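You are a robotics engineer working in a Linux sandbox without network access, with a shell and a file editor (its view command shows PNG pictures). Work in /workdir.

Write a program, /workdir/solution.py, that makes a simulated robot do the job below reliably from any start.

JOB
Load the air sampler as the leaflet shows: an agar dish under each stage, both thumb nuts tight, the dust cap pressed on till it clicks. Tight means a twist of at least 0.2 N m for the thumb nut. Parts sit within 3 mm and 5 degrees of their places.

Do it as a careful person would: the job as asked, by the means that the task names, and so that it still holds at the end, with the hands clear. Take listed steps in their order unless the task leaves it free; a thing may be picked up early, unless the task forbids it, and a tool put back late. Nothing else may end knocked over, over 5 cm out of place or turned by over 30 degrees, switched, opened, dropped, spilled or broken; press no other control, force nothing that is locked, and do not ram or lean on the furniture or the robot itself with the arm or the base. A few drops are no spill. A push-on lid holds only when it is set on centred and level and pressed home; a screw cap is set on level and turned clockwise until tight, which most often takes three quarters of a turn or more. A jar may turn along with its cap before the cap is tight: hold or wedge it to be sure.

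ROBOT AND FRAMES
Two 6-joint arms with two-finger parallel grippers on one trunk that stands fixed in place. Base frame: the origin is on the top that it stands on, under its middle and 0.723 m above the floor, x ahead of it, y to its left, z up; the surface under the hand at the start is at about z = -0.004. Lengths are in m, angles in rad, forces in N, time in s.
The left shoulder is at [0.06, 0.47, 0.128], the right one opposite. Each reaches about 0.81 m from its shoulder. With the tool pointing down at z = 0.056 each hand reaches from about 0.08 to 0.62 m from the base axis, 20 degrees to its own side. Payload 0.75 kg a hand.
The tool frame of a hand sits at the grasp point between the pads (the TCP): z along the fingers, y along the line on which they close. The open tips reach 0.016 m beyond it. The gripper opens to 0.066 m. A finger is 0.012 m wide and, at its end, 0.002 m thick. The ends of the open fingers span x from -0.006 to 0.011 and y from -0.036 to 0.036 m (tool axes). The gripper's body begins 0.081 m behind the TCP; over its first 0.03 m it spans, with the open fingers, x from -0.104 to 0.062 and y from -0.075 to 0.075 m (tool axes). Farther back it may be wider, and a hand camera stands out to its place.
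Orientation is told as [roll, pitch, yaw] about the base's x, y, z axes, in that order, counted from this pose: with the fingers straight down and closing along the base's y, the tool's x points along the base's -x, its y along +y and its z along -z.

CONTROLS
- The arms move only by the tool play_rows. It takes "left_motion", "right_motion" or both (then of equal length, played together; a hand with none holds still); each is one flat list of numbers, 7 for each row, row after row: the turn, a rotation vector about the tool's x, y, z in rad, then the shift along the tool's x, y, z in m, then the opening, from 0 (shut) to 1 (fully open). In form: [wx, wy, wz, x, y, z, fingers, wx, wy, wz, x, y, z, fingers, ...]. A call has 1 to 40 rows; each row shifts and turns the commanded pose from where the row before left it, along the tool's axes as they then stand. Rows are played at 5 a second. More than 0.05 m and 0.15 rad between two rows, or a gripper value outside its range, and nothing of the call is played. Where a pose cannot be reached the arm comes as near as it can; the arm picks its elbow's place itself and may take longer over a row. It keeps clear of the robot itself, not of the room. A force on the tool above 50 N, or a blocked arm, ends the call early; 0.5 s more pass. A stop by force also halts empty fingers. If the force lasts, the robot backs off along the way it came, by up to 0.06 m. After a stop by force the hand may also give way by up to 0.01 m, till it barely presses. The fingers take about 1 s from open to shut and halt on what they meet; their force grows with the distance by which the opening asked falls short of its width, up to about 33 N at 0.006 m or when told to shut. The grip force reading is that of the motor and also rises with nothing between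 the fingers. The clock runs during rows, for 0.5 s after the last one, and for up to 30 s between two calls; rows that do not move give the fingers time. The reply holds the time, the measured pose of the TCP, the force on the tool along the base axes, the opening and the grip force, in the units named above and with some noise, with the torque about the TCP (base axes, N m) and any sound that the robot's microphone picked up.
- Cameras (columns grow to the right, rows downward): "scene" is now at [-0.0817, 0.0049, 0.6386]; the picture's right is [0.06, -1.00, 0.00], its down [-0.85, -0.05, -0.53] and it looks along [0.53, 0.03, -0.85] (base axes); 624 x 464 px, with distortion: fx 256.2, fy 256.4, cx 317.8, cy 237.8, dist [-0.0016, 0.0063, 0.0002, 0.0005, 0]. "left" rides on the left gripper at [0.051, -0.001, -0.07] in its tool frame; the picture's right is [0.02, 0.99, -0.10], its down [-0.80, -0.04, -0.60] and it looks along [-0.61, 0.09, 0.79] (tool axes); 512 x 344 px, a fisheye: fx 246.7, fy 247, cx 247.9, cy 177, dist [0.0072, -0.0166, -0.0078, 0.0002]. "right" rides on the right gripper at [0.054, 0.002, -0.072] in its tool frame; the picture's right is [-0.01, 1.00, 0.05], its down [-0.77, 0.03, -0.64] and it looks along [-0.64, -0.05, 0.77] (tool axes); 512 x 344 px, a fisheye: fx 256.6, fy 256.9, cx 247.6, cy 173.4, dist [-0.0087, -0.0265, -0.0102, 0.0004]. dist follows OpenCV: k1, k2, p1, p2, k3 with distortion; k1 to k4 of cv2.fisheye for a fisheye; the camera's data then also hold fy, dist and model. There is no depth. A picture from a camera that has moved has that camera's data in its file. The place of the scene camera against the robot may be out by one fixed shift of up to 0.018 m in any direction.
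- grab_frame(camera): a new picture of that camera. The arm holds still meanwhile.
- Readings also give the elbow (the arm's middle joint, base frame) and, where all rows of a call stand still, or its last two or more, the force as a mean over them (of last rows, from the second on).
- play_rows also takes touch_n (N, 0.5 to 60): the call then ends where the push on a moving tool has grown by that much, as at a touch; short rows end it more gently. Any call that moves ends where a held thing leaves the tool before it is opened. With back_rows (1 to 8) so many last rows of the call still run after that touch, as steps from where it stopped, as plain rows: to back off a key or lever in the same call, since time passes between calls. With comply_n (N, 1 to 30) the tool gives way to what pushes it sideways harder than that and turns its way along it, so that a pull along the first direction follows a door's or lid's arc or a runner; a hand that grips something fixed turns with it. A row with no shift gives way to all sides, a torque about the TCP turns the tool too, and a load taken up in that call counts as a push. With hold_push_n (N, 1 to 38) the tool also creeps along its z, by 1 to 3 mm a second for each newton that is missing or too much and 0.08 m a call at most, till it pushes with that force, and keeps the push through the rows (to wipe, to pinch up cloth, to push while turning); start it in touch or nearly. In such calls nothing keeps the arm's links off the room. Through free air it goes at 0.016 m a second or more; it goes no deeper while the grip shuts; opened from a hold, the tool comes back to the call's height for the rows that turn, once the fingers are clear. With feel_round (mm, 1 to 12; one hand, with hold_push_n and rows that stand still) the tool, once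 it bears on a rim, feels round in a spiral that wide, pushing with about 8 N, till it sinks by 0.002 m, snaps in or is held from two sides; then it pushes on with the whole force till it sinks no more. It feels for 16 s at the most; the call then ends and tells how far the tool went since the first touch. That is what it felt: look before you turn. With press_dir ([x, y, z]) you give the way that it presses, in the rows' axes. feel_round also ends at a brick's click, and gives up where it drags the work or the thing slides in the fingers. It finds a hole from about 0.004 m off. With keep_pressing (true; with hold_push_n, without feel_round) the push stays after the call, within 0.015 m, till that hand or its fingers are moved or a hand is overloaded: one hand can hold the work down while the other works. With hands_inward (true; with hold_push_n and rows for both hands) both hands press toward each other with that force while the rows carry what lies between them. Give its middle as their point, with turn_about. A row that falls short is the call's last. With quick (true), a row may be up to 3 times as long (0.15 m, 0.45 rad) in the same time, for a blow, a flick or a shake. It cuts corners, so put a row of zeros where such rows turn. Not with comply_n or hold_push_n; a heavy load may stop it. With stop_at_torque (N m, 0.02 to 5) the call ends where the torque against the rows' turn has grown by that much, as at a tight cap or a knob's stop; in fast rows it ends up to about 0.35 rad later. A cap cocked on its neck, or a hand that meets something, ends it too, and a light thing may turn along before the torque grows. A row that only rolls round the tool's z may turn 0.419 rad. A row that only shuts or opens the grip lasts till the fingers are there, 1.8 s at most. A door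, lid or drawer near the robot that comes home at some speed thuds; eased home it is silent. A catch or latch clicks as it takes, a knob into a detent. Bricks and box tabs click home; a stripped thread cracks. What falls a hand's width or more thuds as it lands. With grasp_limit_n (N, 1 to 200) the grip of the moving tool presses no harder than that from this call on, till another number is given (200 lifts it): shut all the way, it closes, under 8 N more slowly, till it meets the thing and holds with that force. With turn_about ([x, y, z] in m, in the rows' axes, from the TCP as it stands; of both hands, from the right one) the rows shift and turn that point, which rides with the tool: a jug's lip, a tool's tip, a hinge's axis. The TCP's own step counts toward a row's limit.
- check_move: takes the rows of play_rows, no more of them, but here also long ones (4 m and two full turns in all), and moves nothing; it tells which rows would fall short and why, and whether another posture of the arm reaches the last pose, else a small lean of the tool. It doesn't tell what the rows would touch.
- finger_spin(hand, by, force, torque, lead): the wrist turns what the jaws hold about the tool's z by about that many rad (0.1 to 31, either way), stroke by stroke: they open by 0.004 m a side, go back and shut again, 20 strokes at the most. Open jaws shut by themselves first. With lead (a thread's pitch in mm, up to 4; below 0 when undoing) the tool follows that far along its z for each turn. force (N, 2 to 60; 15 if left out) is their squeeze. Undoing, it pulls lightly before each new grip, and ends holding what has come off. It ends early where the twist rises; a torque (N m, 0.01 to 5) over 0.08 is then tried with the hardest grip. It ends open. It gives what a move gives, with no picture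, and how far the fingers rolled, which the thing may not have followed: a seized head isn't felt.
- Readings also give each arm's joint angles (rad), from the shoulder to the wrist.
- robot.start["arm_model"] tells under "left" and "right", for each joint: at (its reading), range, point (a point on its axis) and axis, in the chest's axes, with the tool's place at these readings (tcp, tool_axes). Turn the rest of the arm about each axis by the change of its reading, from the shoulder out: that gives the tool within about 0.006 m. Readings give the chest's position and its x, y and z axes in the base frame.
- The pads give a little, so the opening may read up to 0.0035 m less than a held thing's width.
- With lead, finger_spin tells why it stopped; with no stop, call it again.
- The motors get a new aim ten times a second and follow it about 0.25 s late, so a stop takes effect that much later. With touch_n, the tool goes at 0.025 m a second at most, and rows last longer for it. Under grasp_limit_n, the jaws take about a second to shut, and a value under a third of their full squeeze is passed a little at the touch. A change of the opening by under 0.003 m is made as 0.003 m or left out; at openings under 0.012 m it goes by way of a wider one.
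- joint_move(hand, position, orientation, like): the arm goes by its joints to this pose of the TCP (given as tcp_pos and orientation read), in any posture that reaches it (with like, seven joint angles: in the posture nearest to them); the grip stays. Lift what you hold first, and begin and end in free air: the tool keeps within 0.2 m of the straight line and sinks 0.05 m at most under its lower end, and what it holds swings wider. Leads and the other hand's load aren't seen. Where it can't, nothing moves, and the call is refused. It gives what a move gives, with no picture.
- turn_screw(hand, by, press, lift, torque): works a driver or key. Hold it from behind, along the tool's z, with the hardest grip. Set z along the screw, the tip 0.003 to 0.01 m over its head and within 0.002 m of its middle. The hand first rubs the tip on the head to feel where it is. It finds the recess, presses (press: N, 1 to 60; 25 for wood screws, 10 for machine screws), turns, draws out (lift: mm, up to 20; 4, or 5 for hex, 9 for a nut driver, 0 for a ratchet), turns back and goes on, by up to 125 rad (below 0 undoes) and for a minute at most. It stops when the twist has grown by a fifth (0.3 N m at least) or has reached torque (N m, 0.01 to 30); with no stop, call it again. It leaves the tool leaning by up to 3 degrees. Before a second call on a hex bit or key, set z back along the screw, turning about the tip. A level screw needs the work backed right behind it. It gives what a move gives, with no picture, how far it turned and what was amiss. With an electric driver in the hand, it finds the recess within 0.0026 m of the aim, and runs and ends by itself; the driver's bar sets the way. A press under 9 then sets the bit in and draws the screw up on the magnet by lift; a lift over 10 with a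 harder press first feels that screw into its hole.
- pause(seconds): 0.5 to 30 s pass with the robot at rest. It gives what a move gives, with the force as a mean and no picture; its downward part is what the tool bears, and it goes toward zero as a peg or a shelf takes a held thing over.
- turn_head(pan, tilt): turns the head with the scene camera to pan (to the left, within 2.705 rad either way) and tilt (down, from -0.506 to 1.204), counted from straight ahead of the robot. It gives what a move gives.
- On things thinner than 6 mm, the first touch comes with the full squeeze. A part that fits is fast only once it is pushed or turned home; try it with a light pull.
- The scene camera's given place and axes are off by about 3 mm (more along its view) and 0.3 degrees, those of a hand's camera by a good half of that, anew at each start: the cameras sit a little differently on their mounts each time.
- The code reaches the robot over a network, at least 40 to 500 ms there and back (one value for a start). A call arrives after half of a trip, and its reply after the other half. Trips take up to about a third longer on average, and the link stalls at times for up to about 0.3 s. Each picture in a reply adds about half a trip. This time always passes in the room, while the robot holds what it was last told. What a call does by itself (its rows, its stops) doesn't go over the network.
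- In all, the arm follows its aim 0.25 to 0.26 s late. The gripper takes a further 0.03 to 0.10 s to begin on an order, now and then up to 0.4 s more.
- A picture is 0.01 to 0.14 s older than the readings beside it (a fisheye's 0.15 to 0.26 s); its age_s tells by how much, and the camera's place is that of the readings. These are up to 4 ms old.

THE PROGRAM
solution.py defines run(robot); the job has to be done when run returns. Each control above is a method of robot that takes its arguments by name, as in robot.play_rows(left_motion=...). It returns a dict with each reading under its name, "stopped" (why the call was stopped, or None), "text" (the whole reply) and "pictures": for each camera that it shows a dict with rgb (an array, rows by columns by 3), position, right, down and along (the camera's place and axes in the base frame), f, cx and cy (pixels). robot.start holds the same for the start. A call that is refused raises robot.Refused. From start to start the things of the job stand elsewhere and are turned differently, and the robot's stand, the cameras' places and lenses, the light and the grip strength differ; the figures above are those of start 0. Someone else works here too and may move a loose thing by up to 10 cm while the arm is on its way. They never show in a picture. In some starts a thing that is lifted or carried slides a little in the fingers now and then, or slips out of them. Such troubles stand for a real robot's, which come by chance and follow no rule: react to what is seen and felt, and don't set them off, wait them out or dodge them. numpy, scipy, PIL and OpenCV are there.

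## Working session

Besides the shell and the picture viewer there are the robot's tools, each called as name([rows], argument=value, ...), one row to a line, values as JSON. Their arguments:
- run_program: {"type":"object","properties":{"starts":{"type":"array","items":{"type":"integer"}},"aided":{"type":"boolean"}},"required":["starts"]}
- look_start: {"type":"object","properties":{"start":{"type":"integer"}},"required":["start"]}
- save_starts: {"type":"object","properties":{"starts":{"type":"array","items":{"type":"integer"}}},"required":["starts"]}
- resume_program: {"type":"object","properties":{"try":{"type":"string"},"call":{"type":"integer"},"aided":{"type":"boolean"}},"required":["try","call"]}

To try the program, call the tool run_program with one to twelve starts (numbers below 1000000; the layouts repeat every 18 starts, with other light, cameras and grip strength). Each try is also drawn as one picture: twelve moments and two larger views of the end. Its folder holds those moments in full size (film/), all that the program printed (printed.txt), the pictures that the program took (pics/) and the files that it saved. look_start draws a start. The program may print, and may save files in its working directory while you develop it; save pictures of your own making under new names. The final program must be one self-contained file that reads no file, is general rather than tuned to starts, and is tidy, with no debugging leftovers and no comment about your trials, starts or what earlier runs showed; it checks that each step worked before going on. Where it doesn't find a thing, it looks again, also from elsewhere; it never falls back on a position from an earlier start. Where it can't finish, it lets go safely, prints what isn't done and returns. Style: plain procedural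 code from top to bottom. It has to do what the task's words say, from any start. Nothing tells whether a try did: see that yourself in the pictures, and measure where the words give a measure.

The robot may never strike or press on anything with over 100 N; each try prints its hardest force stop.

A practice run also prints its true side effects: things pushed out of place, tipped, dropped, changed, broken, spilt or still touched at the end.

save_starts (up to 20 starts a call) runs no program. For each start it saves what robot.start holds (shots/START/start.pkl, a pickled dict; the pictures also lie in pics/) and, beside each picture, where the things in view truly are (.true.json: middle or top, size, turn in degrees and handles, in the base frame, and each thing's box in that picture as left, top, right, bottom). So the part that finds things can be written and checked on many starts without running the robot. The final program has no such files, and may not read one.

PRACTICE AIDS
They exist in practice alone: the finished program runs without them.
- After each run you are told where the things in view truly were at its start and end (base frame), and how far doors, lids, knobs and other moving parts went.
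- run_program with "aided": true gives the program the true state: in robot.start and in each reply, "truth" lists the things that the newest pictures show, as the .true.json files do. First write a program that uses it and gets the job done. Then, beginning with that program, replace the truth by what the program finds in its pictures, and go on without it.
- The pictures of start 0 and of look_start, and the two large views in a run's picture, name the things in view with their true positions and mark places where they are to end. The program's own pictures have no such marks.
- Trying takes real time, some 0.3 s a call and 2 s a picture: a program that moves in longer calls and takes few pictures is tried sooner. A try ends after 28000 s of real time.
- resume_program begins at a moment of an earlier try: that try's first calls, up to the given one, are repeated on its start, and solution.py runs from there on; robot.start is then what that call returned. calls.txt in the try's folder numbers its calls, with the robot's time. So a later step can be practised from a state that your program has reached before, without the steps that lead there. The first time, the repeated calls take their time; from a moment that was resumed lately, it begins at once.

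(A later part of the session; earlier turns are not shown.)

```bash
cd /workdir && cat src/6_steps.py
```

```text
# ---------------------------------------------------------------------------------------------
# Looking around
# ---------------------------------------------------------------------------------------------

def tool_turn(spin, pitch):
    """Fingers down and closing level; with a pitch they point away from their camera's side."""
    return about(2, spin) @ about(1, -pitch) @ FINGERS_DOWN


def picture(camera):
    return make_view(camera, world.robot.grab_frame(camera=camera)["pictures"][camera])


def measure_around(view, count, but=None):
    """Measure the nearest few things that stand in sight."""
    eye = camera_pose(view)[:3, 3]
    things = [thing for thing in known_things() if thing.base not in world.arms and thing is not but]
    for thing in sorted(things, key=lambda thing: norm(where(thing)[:3, 3] - eye) + (thing.kind == "cone")
                        - (thing.kind == "sampler")):
        if count and measure(view, thing):
            count -= 1


def look(arm, part):
    """Take a picture with a hand's camera, learn from it and tell whether the part is as expected."""
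    view = picture(arm.name)
    if part.base == arm.name:
        found = measure(view, part)
        measure_around(view, 5)
    else:
        measure_around(view, 4, but=part)
        found = measure(view, part)
    return view, found


def look_from_head(least):
    for arm in world.arms.values():
        park(arm)
    views = []
    for pan in (0.0, 0.5, -0.5):
        take_readings(world.robot.turn_head(pan=pan, tilt=0.95))
        views.append(picture("scene"))
        measure_around(views[-1], 8)
        search(views[-1], least)
    return views


def look_from_hand(arm, x, y, spin, least):
    go_to(arm, pose([x, y, 0.3], tool_turn(spin, 0.0)))
    view = picture(arm.name)
    put(world.fingers, arm.name, pose(), np.full(6, 1e-4))
    measure(view, world.fingers)
    measure_around(view, 12)
    search(view, least)


def take_stock():
    """Find the sampler, its parts and what else stands about, and calibrate both arms."""
    ahead, left, right = look_from_head(0.15)
    world.leaflet = find_leaflet(ahead)
    if not world.sampler.base or world.leaflet is None:
        raise Setback("the sampler or its leaflet was not found")
    world.order = read_leaflet(ahead)
    cells = (find_clutter(ahead) + [cell for cell in find_clutter(left) if cell[1] > 0.45]
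             + [cell for cell in find_clutter(right) if cell[1] < -0.45])
    sheet = on_leaflet(np.linspace(0, 1, 15), np.linspace(0, 1, 9)).reshape(-1, 3)
    world.clutter = [(x, y, 0.02, z) for x, y, z in sheet]
    for x, y, _, top in sorted(cells, key=lambda cell: -cell[3]):
        if all(np.hypot(x - other[0], y - other[1]) > 0.022 for other in world.clutter):
            world.clutter.append((x, y, 0.02, top))
    for arm in world.arms.values():
        for x, y, spin in ((0.26, 0.14, 0.0), (0.17, 0.14, 1.3), (0.24, 0.24, -0.9)):
            look_from_hand(arm, x, -arm.side * y, arm.side * spin, 0.3)


# ---------------------------------------------------------------------------------------------
# Picking up and setting down
# ---------------------------------------------------------------------------------------------

FINGERTIP = np.array([3.5, 0.0, 16.5]) * MM
HOVER = 0.04
BAR_SEAT = (0, 0, 179.3)


def grasp_of(kind):
    """How a part is held: its width there, its top and the fingertips' height over its foot, the force."""
    if kind in STAGES:
        by_collar = 60 * scale()[0] > FULL_OPENING - 2 * MM
        width, top, tips, force = (53.5, 24, 19, 30) if by_collar else (60, 24, 6, 25)
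    else:
        width, top, tips, force = {"dish": (47, 13, 5, 14), "cone": (18, 63, 41, 30), "bar": (31.5, 12, 2, 200),
                                   "nut": (26, 14, 4, 30), "cap": (24.5, 16, 5, 20)}[kind]
    return SimpleNamespace(width=width * scale()[0], top=top * scale()[2], tips=tips * scale()[2], force=force,
                           opening=min(width * scale()[0] + 0.02, FULL_OPENING),
                           entry={"bar": 28, "cap": 12}.get(kind, 5) * scale()[2])


def grasp_pose(plan, place, spin):
    turn = tool_turn(spin, plan.pitch)
    tips = [plan.shift, 0, grasp_of(plan.kind).tips + 5 * MM * abs(np.sin(plan.pitch))]
    return pose(place[:3, 3] + about(2, spin) @ tips - turn @ FINGERTIP, turn)


def best_spin(plan, place, hover, cylinders):
    """The merit of the best way to turn the hand for a part at a place, and that turn."""
    arm = plan.arm
    spins = heading(place[:, 1]) + np.array([0, np.pi]) if plan.kind == "bar" else np.arange(36) * np.pi / 18
    balls = hand_balls(grasp_of(plan.kind).opening)
    options = [(-np.inf, 0.0)]
    for spin in spins:
        tool = grasp_pose(plan, place, spin)
        joints = np.array([inverse(arm, raised(tool, height)) for height in (0, hover)])
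        room = slack(joints - world.state[arm.offsets] - world.state[arm.sag] * weight_torques(arm, joints[1]))
        gap = clearance(arm, joints[:1], balls, cylinders)[0][0] if room > 0.01 else 0
        if gap > 3 * MM:
            options.append((-0.012 / min(gap, 0.025) - 0.03 / (min(room, 0.4) + 0.04)
                            - 0.05 * abs(joints[0, 5]), spin))
    return max(options)


def plan_transfer(part, start, end, cylinders):
    """The best arm, grip and turns of the hand for taking a part from one place to another, if any."""
    beside = cylinders[norm(cylinders[:, :2] - end[:2, 3], axis=1) > 5 * MM]
    plans = []
    for arm, pitch, shift in product(world.arms.values(), np.radians([0, 7, 14, 21, 28, 35, 42, 48, -10, -20]),
                                     [0, -0.025, 0.025, -0.05, 0.05] if part.kind == "bar" else [0]):
        plan = SimpleNamespace(kind=part.kind, arm=arm, pitch=pitch, shift=shift)
        merit_to, plan.spin_to = best_spin(plan, end, grasp_of(part.kind).entry + 0.022, beside)
        if merit_to > -np.inf:
            merit_from, plan.spin_from = best_spin(plan, start, HOVER + 0.015, cylinders)
            plan.merit = merit_from + merit_to - 2 * (pitch - 0.08) ** 2 - 250 * shift ** 2
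            plans.append(plan)
    return max((plan for plan in plans if plan.merit > -np.inf), key=lambda plan: plan.merit, default=None)


def lose(part, why):
    part.base = None
    raise Setback(f"the {name_of(part.kind)} {why}")


def name_of(kind):
    return kind + " stage" if kind in STAGES else kind


def pick_up(part, plan):
    arm, grasp = plan.arm, grasp_of(part.kind)

    def target():
        spin = plan.spin_from
        if part.kind == "bar":
            spin += (heading(where(part)[:, 1]) - spin + np.pi / 2) % np.pi - np.pi / 2
        return grasp_pose(plan, where(part), spin)

    note("plan", part.kind, plan.arm.name, np.degrees([plan.pitch, plan.spin_from, plan.spin_to]), plan.merit, plan.shift * 1e3)
    arm.grip = grasp.opening / FULL_OPENING
    go_to(arm, raised(target(), HOVER + 0.015))
    loosen(part.index, spread_of(4 * MM, 0, 0, 0.03))
    if not look(arm, part)[1]:
        lose(part, "is not where it was")
    above = grasp.top - grasp.tips
    glide(arm, raised(target(), above + 10 * MM))
    loosen(part.index, spread_of(MM, 0, 0, 0.005))
    if not look(arm, part)[1]:
        glide(arm, raised(true_tool(arm), HOVER))
        lose(part, "is not where it was")
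    tips = pose(FINGERTIP)
    lower(arm, raised(target(), above + 2 * MM) @ tips, tips, stride=5 * MM)
    centre(arm, target() @ tips, tips, (grasp.opening - grasp.width) / 8)
    note("grasp height", 1000 * lower(arm, target() @ tips, tips, stride=5 * MM, press=7 * MM))
    set_grip(arm, 0, grasp_limit_n=grasp.force)
    held = inv(true_tool(arm)) @ where(part)
    held[1, 3] = 0
    put(part, arm.name, held, [1.5 * MM, 0.5 * MM, 1.2 * MM, 0.015, 0.04, 0.015])
    glide(arm, raised(true_tool(arm), HOVER))
    check_grip(arm, part)


def check_grip(arm, part):
    if abs(arm.opening + 1.5 * MM - grasp_of(part.kind).width) > 8 * MM:
        lose(part, "is not in the fingers")


def check_hold(arm, part):
    """Make sure that the part is still in the fingers, and see how it sits there."""
    check_grip(arm, part)
    loosen(part.index, [0.7 * MM, 0.1 * MM, 0.7 * MM, 0.003, 0.02, 0.003])
    view, found = look(arm, part)
    if not found:
        loosen(part.index, [3 * MM, 0.5 * MM, 3 * MM, 0.02, 0.12, 0.02])
        found = measure(view, part)
    return inv(true_tool(arm)) @ where(part)


def seat_pose(seat):
    return where(world.sampler) @ pose(np.array(seat) * scale())


def aligned(part, place, turn):
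    """The pose at a place that the part can take with the least change from a turn."""
    relative = place[:3, :3].T @ turn
    spin = np.arctan2(relative[1, 0] - relative[0, 1], relative[0, 0] + relative[1, 1])
    return place @ pose(turn=about(2, np.pi * round(spin / np.pi) if part.kind == "bar" else spin))


def bring_over(part, plan, place_now, height):
    """Carry a held part to a height over its place."""
    arm = plan.arm
    held = inv(true_tool(arm)) @ where(part)
    turn = tool_turn(plan.spin_to, plan.pitch) @ held[:3, :3]
    go_to(arm, raised(aligned(part, place_now(), turn), height + 0.013) @ inv(held))
    held = check_hold(arm, part)
    glide(arm, raised(aligned(part, place_now(), turn), height) @ inv(held), pace=6 * MM)


def let_go(arm, part, base):
    place = where(part)
    set_grip(arm, arm.opening + 0.012)
    if base == "sampler":
        local = inv(where(world.sampler)) @ place
        put(part, base, pose(local[:3, 3] * MM / scale(), local[:3, :3]), spread_of(MM, 2 * MM, 0.04, 0.01))
    else:
        put(part, base, aligned(world.sampler, pose(place[:3, 3] * [1, 1, 0]), place[:3, :3]),
            spread_of(2 * MM, 0.1 * MM, 0.001, 0.03))
    glide(arm, raised(true_tool(arm), HOVER), pace=5 * MM)


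def insert(part, plan, seat):
    """Lower a held part onto its seat; where it catches, lift it and try a little to the side."""
    arm, entry = plan.arm, grasp_of(part.kind).entry
    bring_over(part, plan, lambda: seat_pose(seat), entry + 9 * MM)
    for attempt in range(12):
        held = check_hold(arm, part)
        aside = about(2, 2.4 * attempt)[:, 0] * 0.5 * MM * np.sqrt(max(attempt - 1, 0))
        goal = pose(aside) @ aligned(part, seat_pose(seat), where(part)[:3, :3])
        lower(arm, raised(goal, entry + 1.5 * MM), held)
        centre(arm, goal, held, 0.6 * MM)
        height = lower(arm, goal, held, beyond=4 * MM, stride=3 * MM)
        note("seat height", part.kind, attempt, height * 1000)
        if height < 2 * MM:
            return
        glide(arm, raised(goal, entry + 18 * MM) @ inv(held))
        glide(arm, raised(goal, entry + 9 * MM) @ inv(held), pace=5 * MM)
    raise Setback(f"the {name_of(part.kind)} does not go onto its seat")


def stack(part, plan, seat):
    insert(part, plan, seat)
    let_go(plan.arm, part, "sampler")
    found = look(plan.arm, part)[1]
    note("seated", found, world.state[part.index[:3]] * 1000 - seat, np.degrees(lean(where(part))))


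def with_full_stack(cylinders):
    hub, width, height = where(world.sampler)[:3, 3], scale()[0], scale()[2]
    stack_up = [(*hub[:2], radius * width, hub[2] + top * height) for radius, top in ((30, 165), (15, STUD_TOP))]
    return np.vstack([cylinders, np.float32(stack_up)])


def pass_on(part, seat):
    """Set a part down on a free spot from which it can be taken to its seat."""
    cylinders = obstacles(but=[part])
    later = with_full_stack(cylinders)
    length = 0.085 * (part.kind == "bar")
    shoulders = np.array([arm.shoulder for arm in world.arms.values()])
    shoulders = [shoulders[norm(shoulders - place[:3, 3], axis=1).argmin()] for place in (where(part), seat_pose(seat))]
    spots = [pose([x, y, table_height()], about(2, spin))
             for x, y in product(np.arange(0.1, 0.42, 0.025), np.arange(-0.35, 0.36, 0.025))
             for spin in np.arange(4 if length else 1) * np.pi / 4]

    def room(spot):
        line = carry(spot, np.linspace([0, -length, 0], [0, length, 0], 7))[:, None, :2]
        gaps = norm(later[:, :2] - line, axis=2) - later[:, 2] - 0.2 * np.minimum(later[:, 3], 0.2)
        return min(gaps.min(), 0.07) - 0.2 * max(0.42, *norm(spot[:3, 3] - shoulders, axis=1))

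    options = []
    for spot in sorted(spots, key=room, reverse=True)[:40]:
        onward = len(options) < 4 and plan_transfer(part, spot, seat_pose(seat), later)
        plan = onward and plan_transfer(part, where(part), spot, cylinders)
        if plan:
            options.append((plan.merit + onward.merit + 30 * room(spot), plan, spot))
    if not options:
        raise Setback(f"the {name_of(part.kind)} is out of reach")
    _, plan, spot = max(options, key=lambda option: option[0])

    def place_now():
        return raised(spot, table_height() - spot[2, 3])

    pick_up(part, plan)
    bring_over(part, plan, place_now, 15 * MM)
    lower(plan.arm, aligned(part, place_now(), where(part)[:3, :3]), inv(true_tool(plan.arm)) @ where(part),
          beyond=5 * MM, press=4 * MM)
    let_go(plan.arm, part, "table")


def fetch(kind, seat):
    """Pick up a loose part of a kind with a hand that can take it to its seat."""
    for _ in range(2):
        loose = [part for part in world.parts if part.kind == kind and part.base == "table"]
        if not loose:
            raise Setback(f"no {name_of(kind)} was found")
        loose.sort(key=lambda part: norm(where(part)[:3, 3] - seat_pose(seat)[:3, 3]))
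        for part in loose:
            plan = plan_transfer(part, where(part), seat_pose(seat), obstacles(but=[part]))
            if plan:
                pick_up(part, plan)
                return part, plan
        pass_on(loose[0], seat)
    raise Setback(f"the {name_of(kind)} cannot be brought to its place")


def free_the_bar():
    """Move the bar away if the finished stack would leave no room to pick it up."""
    for bar in (part for part in world.parts if part.kind == "bar" and part.base == "table"):
        plan = plan_transfer(bar, where(bar), seat_pose(BAR_SEAT), with_full_stack(obstacles(but=[bar])))
        if not plan or plan.merit < -2.3:
            pass_on(bar, BAR_SEAT)


def do_step(kind, seat):
    part, plan = fetch(kind, seat)
    stack(part, plan, seat)


def steps():
    result = []
    for level, stage in enumerate(world.order):
        floor = HUB_TOP + level * STAGE_STEP
        result += [("dish", (0, 0, floor + 0.5)), (stage, (0, 0, floor))]
    return result + [("cone", (0, 0, HUB_TOP + 6 * STAGE_STEP)), ("bar", BAR_SEAT)]


def work():
    free_the_bar()
    while world.to_do:
        for attempt in range(3):
            try:
                if not all(part.base for part in world.parts):
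                    look_from_head(0.15)
                do_step(*world.to_do[0])
                break
            except Setback as setback:
                print(setback)
        else:
            return
        world.to_do.pop(0)


def run(robot):
    set_up(robot)
    for arm in world.arms.values():
        synchronise(arm)
        follow(arm, [np.concatenate([arm.joints[:1], PARKED[1:5], arm.joints[5:]]), PARKED])
    take_stock()
    world.to_do = steps()
    work()
```

```bash
cd /workdir && cat src/3_vision.py
```

```text
# ---------------------------------------------------------------------------------------------
# Pictures: cameras, ray casting and the fit of a thing's outline
# ---------------------------------------------------------------------------------------------

# From RGB to brightness (given less weight, for the shading) and two colour differences.
OPPONENT = np.array([[0.3, 0.3, 0.3], [0.707, -0.707, 0.0], [0.408, 0.408, -0.816]], np.float32)


def given_pose(picture):
    left, _, right = np.linalg.svd(np.array([picture["right"], picture["down"], picture["along"]]).T)
    return pose(picture["position"], left @ right)


def distort(lens, flat):
    """Apply the lens to ideal picture coordinates (for a fisheye, angles off its axis)."""
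    k = lens["dist"]
    r2 = np.minimum((flat ** 2).sum(-1, keepdims=True), 2.0 if lens["model"] == "fisheye" else 4.0)
    if lens["model"] == "fisheye":
        return flat * (1 + r2 * (k[0] + r2 * (k[1] + r2 * (k[2] + r2 * k[3]))))
    skew = np.array([k[3], k[2]])
    return flat * (1 + r2 * (k[0] + r2 * (k[1] + r2 * k[4])) + 2 * flat @ skew[:, None]) + r2 * skew


def project(view, points):
    """Pixels of points that are given in the camera's frame."""
    flat = points[..., :2] / np.maximum(points[..., 2:], 1e-3)
    if view.lens["model"] == "fisheye":
        off_axis = norm(points[..., :2], axis=-1, keepdims=True)
        flat = unit(points[..., :2]) * np.arctan2(off_axis, points[..., 2:])
    return distort(view.lens, flat) * view.focal + view.centre


def rays(view, pixels):
    flat = wanted = (pixels - view.centre) / view.focal
    for _ in range(10):
        flat = flat + wanted - distort(view.lens, flat)
    if view.lens["model"] == "fisheye":
        angle = norm(flat, axis=-1, keepdims=True)
        return np.concatenate([unit(flat) * np.sin(angle), np.cos(angle)], -1)
    return unit(np.concatenate([flat, np.ones_like(flat[..., :1])], -1))


def sample(image, pixels):
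    return cv2.remap(image, pixels.astype(np.float32), None, cv2.INTER_LINEAR)


def finger_points(corners, side, opening):
    return (corners * MM + [0, opening / 2, 0]) * [1, side, 1]


def make_view(camera, picture):
    rgb = np.asarray(picture["rgb"], np.float32)
    view = SimpleNamespace(camera=camera, lens=picture, given=given_pose(picture), colours=rgb @ OPPONENT.T,
                           focal=np.array([picture["f"], picture["fy"]]),
                           centre=np.array([picture["cx"], picture["cy"]]), levels={})
    hue, saturation, value = cv2.split(cv2.cvtColor(cv2.GaussianBlur(rgb, (0, 0), 0.6), cv2.COLOR_RGB2HSV))
    bluish = (abs(hue - 205) < 22) & (value > 90) & (saturation * value > 22) & (saturation < 0.58)
    table = [np.median(plane[bluish]) for plane in (hue, saturation, value)] if bluish.sum() > 500 else [205, 0.3, 180]
    view.hsv = np.dstack([np.interp(hue, [0, 160, table[0], 235, 360], [0, 160, 205, 235, 360]),
                          np.interp(saturation, [0, table[1], 0.65, 1], [0, 0.3, 0.65, 1]),
                          value / table[2]]).astype(np.float32)
    tints = np.reshape(list(PAINTS.values()), (1, -1, 3, 2)).mean(-1) * [1, 1, table[2]]
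    view.tints = cv2.cvtColor(np.float32(np.where(tints < 0, tints + 360, tints)), cv2.COLOR_HSV2RGB)[0] @ OPPONENT.T
    view.frame = np.zeros(rgb.shape[:2], np.float32)
    cv2.fillConvexPoly(view.frame, cv2.convexHull(cv2.findNonZero(np.uint8(value > 30))), 1)
    view.frame = cv2.erode(view.frame, np.ones((9, 9)), borderValue=0)
    view.free = view.frame.copy()
    if camera != "scene":
        arm = world.arms[camera]
        view.joints = arm.joints = inverse(arm, view.given @ inv(arm.bracket))
        corners = np.vstack([FINGER_OUTLINE, FINGER_ROOT, FINGER_OUTLINE[:1]])
        rim = np.linspace(corners[:-1], corners[1:], 8, axis=1).reshape(-1, 3)
        for side in (-1, 1):
            points = carry(inv(camera_pose(view)) @ true_tool(arm), finger_points(rim, side, arm.opening))
            pixels = np.int32(project(view, points).round())
            cv2.fillPoly(view.free, [pixels], 0)
            cv2.polylines(view.free, [pixels], True, 0, 9)
    for arm in world.arms.values():
        let_wobble(arm)
    loosen(world.size, [0.0004, 0.0008])
    return view


def likeness(view, paint):
    """How well each pixel goes with a paint, from 0 to 1."""
    if paint == "hole":
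        return np.clip(cv2.morphologyEx(view.hsv[..., 2], cv2.MORPH_BLACKHAT, np.ones((15, 15))) / 0.3, 0, 1)
    low, high = np.reshape(PAINTS[paint], (3, 2)).T
    off = view.hsv - (low + high) / 2
    off[..., 0] = (off[..., 0] + 180) % 360 - 180
    beyond = (abs(off) - (high - low) / 2) / [5, 0.08, 0.1]
    return np.clip(1 - beyond, 0, 1).prod(-1).astype(np.float32)


def through_round(eye, ways, radius, flare=0.0):
    """Where rays enter and leave an endless upright cylinder or cone (radius at the eye's height)."""
    growth = flare * ways[:, 2]
    a = (ways[:, :2] ** 2).sum(1) - growth ** 2 + 1e-12
    b = ways[:, :2] @ eye[:2] - radius * growth
    square = b * b - a * (eye[:2] @ eye[:2] - radius ** 2)
    root = np.sqrt(np.maximum(square, 0))
    enter = np.where((a < 0) & (growth < 0), -np.inf, (-b - root) / a)
    leave = np.where((a < 0) & (growth > 0), np.inf, (-b + root) / a)
    return np.where(square > 0, enter, np.inf), leave


def first_hit(solid, eye, ways):
    eye = eye - [0, solid.y, 0]
    corners = np.array([[-solid.a, -solid.b, solid.foot], [solid.a, solid.b, solid.top]])
    near, far = np.sort((corners[:, None] - eye) / (ways + 1e-12), axis=0)
    if solid.square:
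        enter, leave = near.max(1), far.min(1)
    else:
        flare = (solid.b - solid.a) / (solid.top - solid.foot)
        enter, leave = through_round(eye, ways, solid.a + flare * (eye[2] - solid.foot), flare)
        enter, leave = np.maximum(enter, near[:, 2]), np.minimum(leave, far[:, 2])
    for y, radius in solid.bores:
        into, out = through_round(eye - [0, y, 0], ways, radius)
        enter = np.where((into < enter) & (enter < out), out, enter)
    return np.where((enter > 0) & (enter < leave), enter, np.inf)


def known_things():
    return [thing for thing in [world.sampler] + world.parts if thing.base]


def cast(view, pixels, things):
    """The distance and the paint that these things would show at the pixels."""
    camera = camera_pose(view)
    ways = rays(view, pixels.reshape(-1, 2)) @ camera[:3, :3].T
    depth, paint = np.full(len(ways), np.inf), np.full(len(ways), PAINT["table"])
    for thing in things:
        place = where(thing)
        eye, local = (camera[:3, 3] - place[:3, 3]) @ place[:3, :3] / scale(), ways @ place[:3, :3] / scale()
        extent = max(np.hypot(abs(s.y) + np.hypot(s.a, s.b), s.top) for s in SHAPES[thing.kind])
        if eye @ eye - ((unit(local) @ eye) ** 2).max(initial=0) < extent ** 2:
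            for solid in SHAPES[thing.kind]:
                hit = first_hit(solid, eye, local)
                paint[hit < depth] = PAINT[solid.paint]
                depth = np.minimum(depth, hit)
    return depth.reshape(pixels.shape[:-1]), paint.reshape(pixels.shape[:-1])


def line_edge(start, end, spacing):
    """An edge is given as rows of a point and the edge's direction there."""
    count = int(np.clip(norm(end - start) / spacing, 0, 24))
    points = start + np.outer((np.arange(count) + 0.5) / max(count, 1), end - start)
    return np.hstack([points, np.tile(unit(end - start), (count, 1))])


def circle_edge(y, z, radius, spacing):
    count = int(np.clip(2 * np.pi * radius / spacing, 10, 90))
    turns = about(2, np.arange(count) * 2 * np.pi / count)
    return np.hstack([radius * turns[:, :, 0] + [0, y, z], turns[:, :, 1]])


def solid_edges(solid, eye, spacing):
    levels = [(solid.top, solid.b), (solid.foot, solid.a)][:2 if solid.top - solid.foot > 1 else 1]
    edges = [circle_edge(solid.y + y, z, radius, spacing) for y, radius in solid.bores for z, _ in levels]
    if solid.square:
        corners = np.array([[1, 1, 0], [1, -1, 0], [-1, -1, 0], [-1, 1, 0]]) * [solid.a, solid.b, 0.0]
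        for corner, following in zip(corners, np.roll(corners, 1, axis=0)):
            edges += [line_edge(corner + UP * z, following + UP * z, spacing) for z, _ in levels]
            edges.append(line_edge(corner + UP * solid.foot, corner + UP * solid.top, spacing))
        return edges
    edges += [circle_edge(solid.y, z, radius, spacing) for z, radius in levels]
    eye = eye - [0, solid.y, 0]
    at_eye = solid.a + (solid.b - solid.a) * (eye[2] - solid.foot) / (solid.top - solid.foot)
    if abs(at_eye) < norm(eye[:2]):
        for side in (-1, 1):
            out = about(2, heading(eye) + side * np.arccos(at_eye / norm(eye[:2])))[:, 0]
            edges.append(line_edge(out * solid.a + [0, solid.y, solid.foot],
                                   out * solid.b + [0, solid.y, solid.top], spacing))
    return edges


def normals_of(view, seen, edges):
    pixels = project(view, carry(seen, edges[:, :3]))
    along = unit(project(view, carry(seen, edges[:, :3] + 1e-5 * unit(edges[:, 3:]))) - pixels)
    return pixels, along[:, ::-1] * [1, -1]


def outline(view, thing, seen):
    """The thing's edges that are in sight and part two paints, and the colour step across each."""
    if thing.kind == "fingers":
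        edges = []
        for side in (-1, 1):
            corners = finger_points(FINGER_OUTLINE, side, world.arms[view.camera].opening)[::side]
            edges += [line_edge(a, b, 1.2 * MM) for a, b in zip(corners[:-1], corners[1:])]
        edges = np.vstack(edges)
        edges = edges[sample(view.frame, normals_of(view, seen, edges)[0][None])[0] > 0.99]
        return edges, np.tile([60.0, 0, 0], (len(edges), 1))
    eye = inv(seen)[:3, 3] / scale()
    edges = []
    for solid in SHAPES[thing.kind]:
        if solid.paint != "clear":
            edges += solid_edges(solid, eye, 3 * norm(eye - [0, solid.y, solid.top]) / view.focal[0])
    edges = np.vstack(edges) * np.tile(scale(), 2)
    pixels, normals = normals_of(view, seen, edges)
    depth, paint = cast(view, pixels + np.multiply.outer([0, -0.5, 0.5], normals), known_things())
    shown = ((depth[0] > norm(carry(seen, edges[:, :3]), axis=1) - MM) & (paint[1] != paint[2])
             & (sample(view.free, pixels[None])[0] > 0.99))
    return edges[shown], (view.tints[paint[2]] - view.tints[paint[1]])[shown]


def likely_shifts(view, pixels, normals, steps, doubt):
    """Scores and shifts in the picture, within the doubt, at which the outline meets most edges."""
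    reach = int(np.clip(3.5 * np.sqrt(np.linalg.eigvalsh(doubt)[-1]), 2, 60))
    stride = 1 + reach // 25
    axis = np.arange(-reach, reach + 1, stride)
    shifts = np.stack(np.meshgrid(axis, axis), -1)
    score = np.zeros(shifts.shape[:2], np.float32)
    some = slice(None, None, 1 + len(pixels) // 120)
    for pixel, normal, step in zip(pixels[some], normals[some], steps[some]):
        across = (0.5 + stride) * normal
        rise = sample(view.colours, pixel + across + shifts) - sample(view.colours, pixel - across + shifts)
        score += np.clip(rise @ unit(step) / (0.5 * norm(step) + 5), -0.3, 1) / len(pixels[some])
    score -= 0.01 * (shifts @ inv(doubt + np.eye(2)) * shifts).sum(-1)
    peaks = (score >= cv2.dilate(score, np.ones((5, 5)))) & (score >= score.max() - 0.15)
    return zip(score[peaks], shifts[peaks])


def first_guesses(view, seen, edges, steps, prior):
    """Where to begin the fit: a search over shifts and over the most doubtful change of shape."""
    pixels, normals = normals_of(view, seen, edges)
    slopes = pixel_slopes(view, seen, edges)
    drift, across = slopes.mean(0), (slopes * normals[..., None]).sum(1)
    doubt = drift @ prior @ drift.T
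    by_shift = prior @ drift.T @ inv(doubt + 0.3 * np.eye(2))
    coupled = across @ (prior - by_shift @ drift @ prior)
    spreads = np.sqrt(abs((coupled * across).sum(1)))
    count = int(min(spreads.max() / 1.8, 5))
    guesses = []
    for multiple in np.arange(-count, count + 1) * 2.5 / (count + 0.5):
        change = multiple * coupled[spreads.argmax()] / spreads.max()
        for score, shift in likely_shifts(view, pixels + slopes @ change, normals, steps, doubt):
            guesses.append((score - 0.003 * multiple ** 2, change + by_shift @ shift))
    guesses.sort(key=lambda guess: -guess[0])
    return [change for score, change in guesses[:3] if score > guesses[0][0] - 0.15]


def nearest_edges(view, pixels, normals, steps, reach):
    """For each outline point, the distance along its normal to a like edge, and its clearness."""
    offsets = np.arange(-reach - 1.5, reach + 1.6, 0.5)
    line = pixels[:, None] + offsets[:, None] * normals[:, None]
    along = normals[:, None, ::-1] * [1, -1]
    profile = sum(sample(view.colours, line + k * along) for k in (-1, 0, 1)) / 3
    profile = (profile * unit(steps)[:, None]).sum(-1)
    rise = (profile[:, 4:] + profile[:, 3:-1] - profile[:, 1:-3] - profile[:, :-4]) / 3
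    offsets, before, here, after = offsets[3:-3], rise[:, :-2], rise[:, 1:-1], rise[:, 2:]
    peaks = np.maximum(here, 0) * (here >= before) * (here > after)
    best = np.arange(len(pixels)), (peaks * np.exp(-(offsets / reach) ** 2)).argmax(1)
    fine = (after - before)[best] / np.maximum((2 * here - before - after)[best], 1e-6) / 4
    clearness = np.clip((peaks[best] - 1.5) / (0.08 * norm(steps, axis=1) + 1.5), 0, 1)
    return offsets[best[1]] + np.clip(fine, -0.5, 0.5), clearness


def pixel_slopes(view, seen, edges):
    """How the edges' pixels move with the thing's shift, turn, width and height."""
    points = carry(seen, edges[:, :3])
    moves = [np.tile(axis, (len(edges), 1)) for axis in np.eye(3)]
    moves += [np.cross(axis, points - seen[:3, 3]) for axis in np.eye(3)]
    moves += [edges[:, :3] * grown @ seen[:3, :3].T for grown in ([1, 1, 0], [0, 0, 1])]
    return np.moveaxis(project(view, points + 1e-6 * np.array(moves)) - project(view, points), 0, -1) / 1e-6


def refine(view, seen, edges, steps, prior, change):
    """Pull the outline onto the picture's edges by robust least squares."""
    firmness = inv(prior)
    for reach in (6, 4, 3, 2, 2):
        now, grown = displaced(seen, change), edges * np.exp(change[[6, 6, 7, 6, 6, 7]])
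        pixels, normals = normals_of(view, now, grown)
        slopes = (pixel_slopes(view, now, grown) * normals[..., None]).sum(1)
        offsets, clearness = nearest_edges(view, pixels, normals, steps, reach)
        step = np.zeros(8)
        for tolerance in np.geomspace(reach, 0.4 * reach, 5):
            weights = clearness / (1 + ((offsets - slopes @ step) / tolerance) ** 2) ** 2
            information = slopes.T @ (slopes * weights[:, None]) * min(3, 150 / len(edges))
            pull = slopes.T @ (weights * offsets) * min(3, 150 / len(edges))
            step = solve(information + firmness, pull - firmness @ change)
        change = change + step
    quality = np.mean(clearness * (abs(offsets - slopes @ step) < 1))
    return SimpleNamespace(change=change, prior=prior, information=information, quality=quality,
                           pull=(information + firmness) @ change,
                           surprise=np.sqrt(change @ firmness @ change), pixels=pixels)


def fit(view, thing):
    """Fit a thing's outline near its expected place; None if too little of it is in sight."""
    seen = inv(camera_pose(view)) @ where(thing)
    edges, steps = outline(view, thing, seen)
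    if len(edges) < 10:
        return None
    seen, slopes = expectation(view, thing)
    pixels = project(view, carry(seen, edges[:, :3]))
    middle = carry(seen, edges[:, :3]).mean(0)
    blur = 0.2 / norm(pixels.std(0)) + 5 / norm(pixels.std(0)) ** 2
    floor = np.diag(np.square([0.001 * norm(middle)] * 3 + [min(2 * blur, 0.1)] * 3 + [min(blur, 0.12), min(3 * blur, 0.15)]))
    floor *= 0.01 if thing.kind == "fingers" else 1
    prior = floor + slopes @ world.doubt @ slopes.T
    matches = []
    for change in first_guesses(view, seen, edges, steps, prior):
        match = refine(view, seen, edges, steps, prior, change)
        if abs(match.pixels - pixels).max() > 2.5:
            anew = outline_after(view, thing, slopes, match)
            match = refine(view, seen, *anew, prior, match.change) if len(anew[0]) >= 10 else match
        match.slopes, match.floor = slopes, floor
        matches.append(match)
    return max(matches, key=lambda match: match.quality - 0.005 * match.surprise ** 2)


def outline_after(view, thing, slopes, match):
    """The outline as it would be if the match were believed, at the present size."""
    state, size = world.state, scale()
    world.state = state + world.doubt @ slopes.T @ solve(match.prior, match.change)
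    edges, steps = outline(view, thing, inv(camera_pose(view)) @ where(thing))
    if thing.kind != "fingers":
        edges = edges * np.tile(size / scale(), 2)
    world.state = state
    return edges, steps


def convincing(match, kind):
    least = {"cone": 0.3, "sampler": 0.45}.get(kind, 0.6)
    return bool(match and match.quality > least and match.surprise < 5.5)


def measure(view, thing):
    """Update the estimate from a thing's outline: True if seen, False if missing, None if hidden."""
    match = fit(view, thing)
    if convincing(match, thing.kind):
        believe(match)
    return match and convincing(match, thing.kind)
```

```bash
cd /workdir && cat src/4_find.py; cat dev/fake.py dev/tail.py dev/lg.py dev/build.py; cat tmp/w0.py tmp/w1.py
```

```text
# ---------------------------------------------------------------------------------------------
# Finding things on the table
# ---------------------------------------------------------------------------------------------

CELL = 2.5 * MM
TABLE_GRID = np.stack(np.meshgrid(np.arange(-0.12, 0.8, CELL), np.arange(-0.8, 0.8, CELL), 0.0,
                                  indexing="ij"), -1)[:, :, 0].astype(np.float32)


def laid_flat(view, image, height):
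    """An image as seen from straight above, true to scale at a height over the table."""
    level = round(height / (4 * MM))
    if level not in view.levels:
        seen = inv(camera_pose(view)) @ pose(UP * (table_height() + level * 4 * MM))
        view.levels[level] = project(view, carry(seen, TABLE_GRID)).astype(np.float32)
    return sample(image, view.levels[level])


def share(image, stencil):
    return cv2.filter2D(image, -1, np.float32(stencil) / stencil.sum())


def unexplained(view):
    """The pixels that show neither a finger nor a known thing."""
    spare = view.free.copy()
    for thing in known_things():
        seen = inv(camera_pose(view)) @ where(thing)
        for solid in SHAPES[thing.kind]:
            points = carry(seen, np.vstack(solid_edges(solid, UP, 4.0))[:, :3] * scale())
            if points[:, 2].min() > 0:
                hull = cv2.convexHull(np.int32(project(view, points).round().clip(-9999, 9999)))
                cv2.fillConvexPoly(spare, hull, 0)
                cv2.polylines(spare, [hull], True, 0, 2)
    return spare


def plan_view(kind, spin):
    """The stencil and the height of each telling paint of a thing, as seen from above."""
    solids = [solid for solid in SHAPES[kind] if solid.paint != "rod"]
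    half = int(max(np.hypot(solid.a, solid.b) for solid in solids) * scale()[0] / CELL) + 10
    cells = np.moveaxis(np.mgrid[-half:half + 1, -half:half + 1, :1], 0, -1).reshape(-1, 3)
    eye = 1e5 * UP
    ways = unit(cells * CELL / scale() @ about(2, spin) - eye)
    hits = np.array([first_hit(solid, eye, ways) for solid in solids]).reshape(-1, 2 * half + 1, 2 * half + 1)
    paints = np.where(np.isfinite(hits.min(0)), np.array([s.paint for s in solids])[hits.argmin(0)], "")
    return [(paint, paints == paint, (eye[2] - hits.min(0)[paints == paint].mean()) * scale()[2])
            for paint in dict.fromkeys(solid.paint for solid in solids) if (paints == paint).sum() > 12]


def candidates(view, kind, count):
    """The poses on the table at which the picture's colours go best with a kind of thing."""
    spare = unexplained(view)
    table = laid_flat(view, likeness(view, "table") * spare, 0)
    ground = laid_flat(view, spare if kind == "bar" else spare * (1 - likeness(view, "black")), 0)
    spins = np.arange(-np.pi / 2, np.pi / 2, np.pi / 24) if SHAPES[kind][0].square else [0.0]
    flats, scores = {}, []
    for spin in spins:
        areas = plan_view(kind, spin)
        gap = cv2.distanceTransform(1 - np.uint8(sum(stencil for _, stencil, _ in areas)), cv2.DIST_L2, 3)
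        around = (gap > 3.5) & (gap < 9)
        score = np.minimum(share(table, around) / (share(ground, around) + 0.05), 1) ** 2
        for paint, stencil, height in areas:
            if paint not in flats:
                flats[paint] = cv2.dilate(laid_flat(view, likeness(view, paint) * spare, height), None)
            score = score * share(flats[paint], stencil)
        scores.append(score)
    best = cv2.GaussianBlur(np.max(scores, axis=0), (0, 0), 0.8)
    rows, columns = np.nonzero((best >= cv2.dilate(best, np.ones((15, 15)))) & (best > 0.05))
    order = np.argsort(-best[rows, columns])[:count]
    return [(best[i, j], pose(TABLE_GRID[i, j], about(2, spins[np.argmax([s[i, j] for s in scores])])))
            for i, j in zip(rows[order], columns[order])]


def hue_of(view, stage):
    ring = carry(where(stage), circle_edge(0, STAGE_STEP, 28, 2)[:, :3] * scale())
    pixels = project(view, carry(inv(camera_pose(view)), ring))[None].round()
    hue, saturation, _ = sample(view.hsv, pixels)[0].T
    weights = sample(likeness(view, stage.kind), pixels)[0] * saturation ** 2 + 1e-9
    return np.average((hue + 180) % 360 - 180, weights=weights)


def search(view, least):
    """Look all over a picture for the things whose place is not known."""
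    for kind in ["sampler"] + STAGES + ["dish", "bar", "cap", "nut", "cone"]:
        missing = [thing for thing in [world.sampler] + world.parts if thing.kind == kind and not thing.base]
        for score, place in candidates(view, kind, len(missing) + 3) if missing else []:
            mistaken = any(kind == other and norm(place[:2, 3] - at) < 0.012 for other, at in world.mistakes)
            if missing and score > least and not mistaken:
                put(missing[0], "table", place, spread_of(5 * MM, 0.1 * MM, 0.001, 0.06))
                match = fit(view, missing[0])
                if convincing(match, kind):
                    loosen(missing[0].index[:2], 0.1)
                    believe(match)
                    missing[0].hue = hue_of(view, missing[0]) if kind in STAGES else None
                    missing.pop(0)
                else:
                    missing[0].base = None
    # The light shifts all hues alike, so red and orange are told apart by comparing the two.
    alike = [part for part in world.parts if part.kind in ("red", "orange") and part.base == "table"]
    if len(alike) == 2:
        alike.sort(key=lambda part: part.hue)
        alike[0].kind, alike[1].kind = "red", "orange"


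def find_leaflet(view):
    """The corners of the leaflet, clockwise from top left: a pale rectangle that stands on the table."""
    camera, sheets = camera_pose(view), []
    paleness = view.hsv[..., 2] * (1 - view.hsv[..., 1]) ** 2
    for least in np.arange(0.6, 1.3, 0.05):
        for contour in cv2.findContours(np.uint8(paleness > least), cv2.RETR_EXTERNAL, cv2.CHAIN_APPROX_NONE)[0]:
            if cv2.contourArea(contour) > 5000:
                filled = cv2.drawContours(np.uint8(0 * paleness), [contour], 0, 1, -1)
                inside = np.argwhere(cv2.morphologyEx(filled, cv2.MORPH_OPEN, np.ones((7, 7))))[:, ::-1]
                pixels = inside[(inside @ [[-1, 1, 1, -1], [-1, -1, 1, 1]]).argmax(0)]
                ways = rays(view, pixels) @ camera[:3, :3].T
                ways[:3] *= (np.linalg.pinv(ways[:3].T * [1, -1, 1]) @ ways[3])[:, None]
                corners = camera[:3, 3] + ways * (table_height() - camera[2, 3]) / ways[2:, 2].mean()
                across, upward = corners[2] - corners[3], corners[0] - corners[3]
                flaw = (abs(unit(across)[2]) + abs(unit(across) @ unit(upward))
                        + abs(cv2.contourArea(pixels) / len(inside) - 1))
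                if flaw < 0.2 and 0.3 < norm(across) < 0.6 and unit(upward)[2] > 0.6:
                    sheets.append((flaw - np.log(len(inside)), corners))
    return min(sheets, key=lambda sheet: sheet[0], default=[None])[-1]


def on_leaflet(across, down):
    """A grid of points on the leaflet, at these fractions of its width and height."""
    top_left, top_right, _, foot_left = world.leaflet
    return top_left + across[:, None] * (top_right - top_left) + down[:, None, None] * (foot_left - top_left)


def read_leaflet(view):
    """The stages from the bottom up, by the hue of the one that each of panels 2 to 7 adds."""
    def colours(across, down):
        pixels = project(view, carry(inv(camera_pose(view)), on_leaflet(across, down)))
        return np.float32(sample(view.lens["rgb"], pixels)).reshape(-1, 3)

    span = np.linspace(-0.05, 0.05, 15)
    paper = np.percentile(colours(0.5 + 9 * span, 0.5 + 9 * span), 70, axis=0)
    hues = []
    for row, column in (divmod(panel, 5) for panel in range(1, 7)):
        patch = colours(0.114 + 0.193 * column + span, 0.26 + 0.29 * row + span) / paper
        tint = np.average(patch, axis=0, weights=(np.ptp(patch, axis=1) / (patch.max(1) + 0.1)) ** 4 + 1e-9)
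        hues.append((cv2.cvtColor(np.float32([[tint]]), cv2.COLOR_RGB2HSV)[0, 0, 0] + 45) % 360)
    return [STAGES[sum(other > hue for other in hues)] for hue in hues]


def find_clutter(view):
    """Upright cylinders (x, y, radius, top) that cover whatever else stands on the table."""
    smooth = cv2.GaussianBlur(view.colours, (0, 0), 1.2)
    edgy = norm(cv2.morphologyEx(smooth, cv2.MORPH_GRADIENT, np.ones((3, 3))), axis=2) > 0.04 * smooth[..., 0]
    known = cv2.dilate(view.free - unexplained(view), np.ones((9, 9))) > 0
    plain = cv2.erode(np.uint8((likeness(view, "table") > 0.3) & ~edgy | known), None)
    _, regions, stats, _ = cv2.connectedComponentsWithStats(plain, connectivity=4)
    bare = np.uint8(regions == 1 + stats[1:, cv2.CC_STAT_AREA].argmax())
    table = cv2.erode(cv2.fillConvexPoly(0 * bare, cv2.convexHull(cv2.findNonZero(bare)), 1), np.ones((5, 5)))
    sheet = np.int32(project(view, carry(inv(camera_pose(view)), world.leaflet)))
    cv2.polylines(cv2.fillConvexPoly(bare, sheet, 1), [sheet], True, 1, 9)
    covered = np.float32(1 - cv2.erode(cv2.dilate(bare, np.ones((9, 9))), np.ones((5, 5))))
    feet = TABLE_GRID[::6, ::6].reshape(-1, 3) + UP * table_height()
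    camera = camera_pose(view)
    heights = np.arange(0, 0.34, 0.01)
    columns = project(view, carry(inv(camera), feet[:, None] + heights[:, None] * UP))
    tops = 0.01 * np.cumprod(sample(1 - covered, columns) < 0.5, axis=1).sum(1)
    nearer = project(view, carry(inv(camera), feet + 0.09 * unit((camera[:3, 3] - feet) * [1, 1, 0])))
    robot = cv2.dilate(likeness(view, "black"), np.ones((9, 9)))
    stands = ((tops > 0.085) & (sample(table, columns)[:, 0] > 0) & (sample(covered, nearer[None])[0] < 0.5)
              & ((sample(robot, columns)[:, :6].mean(1) < 0.5) | (feet[:, 0] > 0.24)))
    return [(x, y, 0.012, z + top) for (x, y, z), top in zip(feet[stands], tops[stands]) if np.hypot(x, y) > 0.1]


"""smoke test: ideal arm, all fits skipped"""
from off import *
import cProfile,pstats
class Fake:
    class Refused(Exception): pass
    def __init__(s): s.n=0; s.rows=0
    def reply(s):
        r={'stopped':None,'text':''}; s.n+=1
        for h,a in world.arms.items():
            T=forward(a,a.aim+lead(a,a.aim,a.way)); r[h+'_tcp_pos']=T[:3,3]; r[h+'_orientation']=Rotation.from_matrix(T[:3,:3]@FINGERS_DOWN).as_euler('xyz'); r[h+'_opening']=a.grip*.066 or grasp_of(world.to_do[0][0]).width-.0015
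        return r
    def play_rows(s,**k): s.rows+=max(len(v)//7 for a,v in k.items() if 'motion' in a); return s.reply()
    def joint_move(s,**k): return s.reply()
    turn_head=pause=joint_move
def prepare(s):
    begin(s); V=survey(s); it=iter([V[2],V[0],V[1]]); world.robot=Fake(); sol.note=lambda *a:None
    for a in world.arms.values(): a.aim=a.joints=PARKED; a.commanded=forward(a,PARKED)
    sol.picture=lambda c: make_view('scene',next(it)[1]); sol.look_from_hand=lambda *a:None; sol.look=lambda *a:(None,True)
    take_stock(); world.to_do=steps()
def one(s):
    cached(s); sol.look=lambda *a:(None,True); sol.look_from_head=lambda *a:None; o=[]; t=time.time()
    sol.note=lambda *a: o.append(f'{a[1][:2]}{a[2][0].upper()}{a[3][0]:.0f}{"/%.0f"%a[5] if a[5] else ""}({-a[4]:.1f})') if a[0]=='plan' else None; sol.print=lambda *a:o.append(str(a))
    sol.pass_on=lambda *p:(o.append('RELAY'),pass_on(*p))
    work(); return f'{s} '+' '.join(o)+f' calls {world.robot.n} rows {world.robot.rows} cpu {time.time()-t:.0f}'
def cached(s):
    vars(world).clear(); vars(world).update(pickle.loads(pickle.load(open('/workdir/tmp/worlds.pkl','rb'))[s])); world.robot=Fake(); sol.note=lambda *a:None
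if __name__=='__main__':
    from multiprocessing import Pool
    cv2.setNumThreads(1)
    for r in Pool(2).imap(one,[int(a) for a in sys.argv[1:]] or range(18)): print(r)
# ---- development wrapper (not part of the final program) ----
import pickle as _pickle, time as _time, traceback as _tb, zlib as _zlib, copy as _copy, os as _os
np.set_printoptions(precision=2, suppress=True, linewidth=200)
_D = SimpleNamespace(log=[], notes=[], calls=0, t=0, snaps={}, pics=0, checks={})
def note(*a):
    _D.notes.append(f'[{_D.calls} t{_D.t:.0f}] ' + ' '.join(f'{x:.2f}' if isinstance(x, (float, np.floating)) else str(x) for x in a))
def _snap():
    return _zlib.compress(_pickle.dumps({k: v for k, v in vars(world).items() if k != 'robot'}), 1)
class _Proxy:
    def __init__(s, r): s.r = r; s.start = r.start; s.Refused = r.Refused
    def __getattr__(s, n):
        def f(**k):
            try: r = getattr(s.r, n)(**k)
            except s.Refused as e:
                _D.calls += 1; note('REFUSED', n, e); raise
            _D.calls += 1; _D.t = r.get('t', _D.t); e = {a: b for a, b in r.items() if a != 'pictures' and (a != 'text' or n != 'play_rows' or len(k) > 1)}
            e['pictures'] = {c: dict(p, rgb=cv2.imencode('.png', p['rgb'])[1]) for c, p in (r.get('pictures') or {}).items()}
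            if e['pictures']: _D.snaps[_D.calls] = _snap(); _D.pics += 1
            _D.log.append((_D.calls, n, {a: (len(b) // 7 if 'motion' in a else b) for a, b in k.items()}, e, {h: (a.aim, a.way) for h, a in world.arms.items()}))
            odd = {a: b for a, b in r.items() if not a.startswith(('left_', 'right_', 'chest', 'head')) and a not in ('t', 'text', 'pictures', 'truth', 'taken') and 'joints allow' not in a and b is not None}
            if odd and n != 'check_move': note('REPLY', n, str(odd)[:300])
            if 'truth' in r: _D.truth = r['truth']
            return r
        return f
_fit = fit
def fit(view, thing):
    m = _fit(view, thing)
    if m and (thing.base != 'table' or not convincing(m, thing.kind) or m.surprise > 3.5):
        note('   fit', view.camera, thing.kind, thing.base, 'q', m.quality, 's', m.surprise, 'n', len(m.pixels), m.change[:3] * 1e3, np.degrees(m.change[3:6]))
    return m
_nudge = nudge
def nudge(arm, goal, pivot, *o):
    a = difference(true_tool(arm) @ pivot, goal); r = _nudge(arm, goal, pivot, *o); b = difference(true_tool(arm) @ pivot, goal)
    note('      nudge', round(sum(o) * 1e3, 1), (b[:3] * 1e3).round(1), np.degrees(b[3:]).round(1), 'F', r[arm.name + '_contact_force']); return r
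_print = print
def print(*a): note('PRINT', *a); _print(f'[{_D.calls}]', *a)
_do_step = do_step
def do_step(*a):
    _D.checks[_D.calls] = _snap(); note('STEP', *a, 'cpu', _time.process_time())
    if len(world.to_do) <= globals().get('_STOP', -1): raise KeyboardInterrupt
    return _do_step(*a)
_run = run
def run(robot):
    t0 = _time.time(); p = _Proxy(robot)
    try:
        if '_RESUME' in globals():
            import base64
            vars(world).update(_pickle.loads(_zlib.decompress(base64.b64decode(_RESUME[1])))); world.robot = p; _D.calls = _RESUME[0]
            globals().get('_experiment', work)()
        elif '_experiment' in globals(): set_up(p); _experiment()
        else: _run(p)
    except KeyboardInterrupt: pass
    except BaseException: _print(_tb.format_exc()[-700:])
    finally:
        open('notes.txt', 'w').write('\n'.join(_D.notes) + '\n'); _pickle.dump(vars(_D), open('log.pkl', 'wb'))
        _print('calls', _D.calls, 'pics', _D.pics, 't', _D.t, 'real', round(_time.time() - t0), 'cpu', round(_time.process_time()), 'left', len(getattr(world, 'to_do', [])))
"""helpers for logs written by dev/tail.py"""
from off import *
import zlib, glob
def load_log(r):
    p=glob.glob(f'/workdir/runs/{r}*')[0] if '_' not in r else f'/workdir/runs/{r}'
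    D=SimpleNamespace(**pickle.load(open(p+'/log.pkl','rb'))); D.by={e[0]:e for e in D.log}; D.path=p; return D
def restore(D,call,which='snaps'):
    vars(world).clear(); vars(world).update(pickle.loads(zlib.decompress(getattr(D,which)[call])))
def pic(D,call):
    (c,p),=D.by[call][3]['pictures'].items(); return c,dict(p,rgb=cv2.imdecode(p['rgb'],1))
def view_at(D,call):
    restore(D,call); return make_view(*pic(D,call))
def joints_of(reply,h):
    return inverse(world.arms[h],pose(reply[h+'_tcp_pos'],Rotation.from_euler('xyz',reply[h+'_orientation']).as_matrix()@FINGERS_DOWN))
import sys, glob
src = ''.join(open(f).read() for f in sorted(glob.glob('/workdir/src/[0-9]*.py'))).rstrip() + '\n'
open('/workdir/dev/sol.py', 'w').write(src)
if len(sys.argv) > 1:
    extra = ''.join('\n\n' + open(f).read() for f in sys.argv[1:] if f != 'final')
    open('/workdir/solution.py', 'w').write(src + extra)
import sys; sys.path.insert(0,'/workdir/dev')
from fake import *
W={}
for s in range(18):
    prepare(s); m=[p.kind for p in world.parts if not p.base]
    for x in survey(s)[3:]:
        if x[0]!='scene' and not all(p.base for p in world.parts):
            v=mv(x); calib(v); measure_around(v,12); search(v,0.3)
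    if m: print(s,m,[p.kind for p in world.parts if not p.base])
    for a in world.arms.values(): a.aim=a.joints=PARKED; a.opening=0.066
    W[s]=pickle.dumps({k:v for k,v in vars(world).items() if k!='robot'})
pickle.dump(W,open('/workdir/tmp/worlds.pkl','wb'))
import sys; sys.path.insert(0,'/workdir/dev')
from fake import *
for s in range(18):
    cached(s); bar=[p for p in world.parts if p.kind=='bar'][0]; B=where(bar); C=obstacles(but=[bar])
    L=inv(where(world.sampler))@B; o=[]
    for a,pitch,shift in product(world.arms.values(),[0,7,14,21,28,35,42,-10,-20],[0,-.025,.025,-.05,.05]):
        plan=SimpleNamespace(kind='bar',arm=a,pitch=np.radians(pitch),shift=shift)
        m,spin=best_spin(plan,B,0.055,C)
        if m>-np.inf:
            q=inverse(a,grasp_pose(plan,B,spin)); o.append((round(m-2*(plan.pitch-.08)**2-250*shift**2,2),a.name[0],pitch,shift,round(float(clearance(a,q[None],hand_balls(0.05),C)[0][0])*1e3)))
    o.sort(reverse=True); r=[]
    sol.look=lambda *a:(None,True); sol.note=lambda *a: r.append(f'{a[2][0]}{a[3][0]:.0f}/{a[5]:.0f}({a[4]:.1f})') if a[0]=='plan' else None
    t=time.time()
    try: free_the_bar()
    except Setback as e: r.append(e)
    print(s,L[:2,3]*1e3,round(np.degrees(heading(L[:,1]))%180),[(float(x[0]),*x[1:]) for x in o[:2]],r,where(bar)[:2,3],round(time.time()-t))
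```

```bash
cd /workdir && export OMP_NUM_THREADS=1 && python dev/build.py dev/tail.py && python -c "import ast;ast.parse(open('solution.py').read())"
```

```text
(no output)
```

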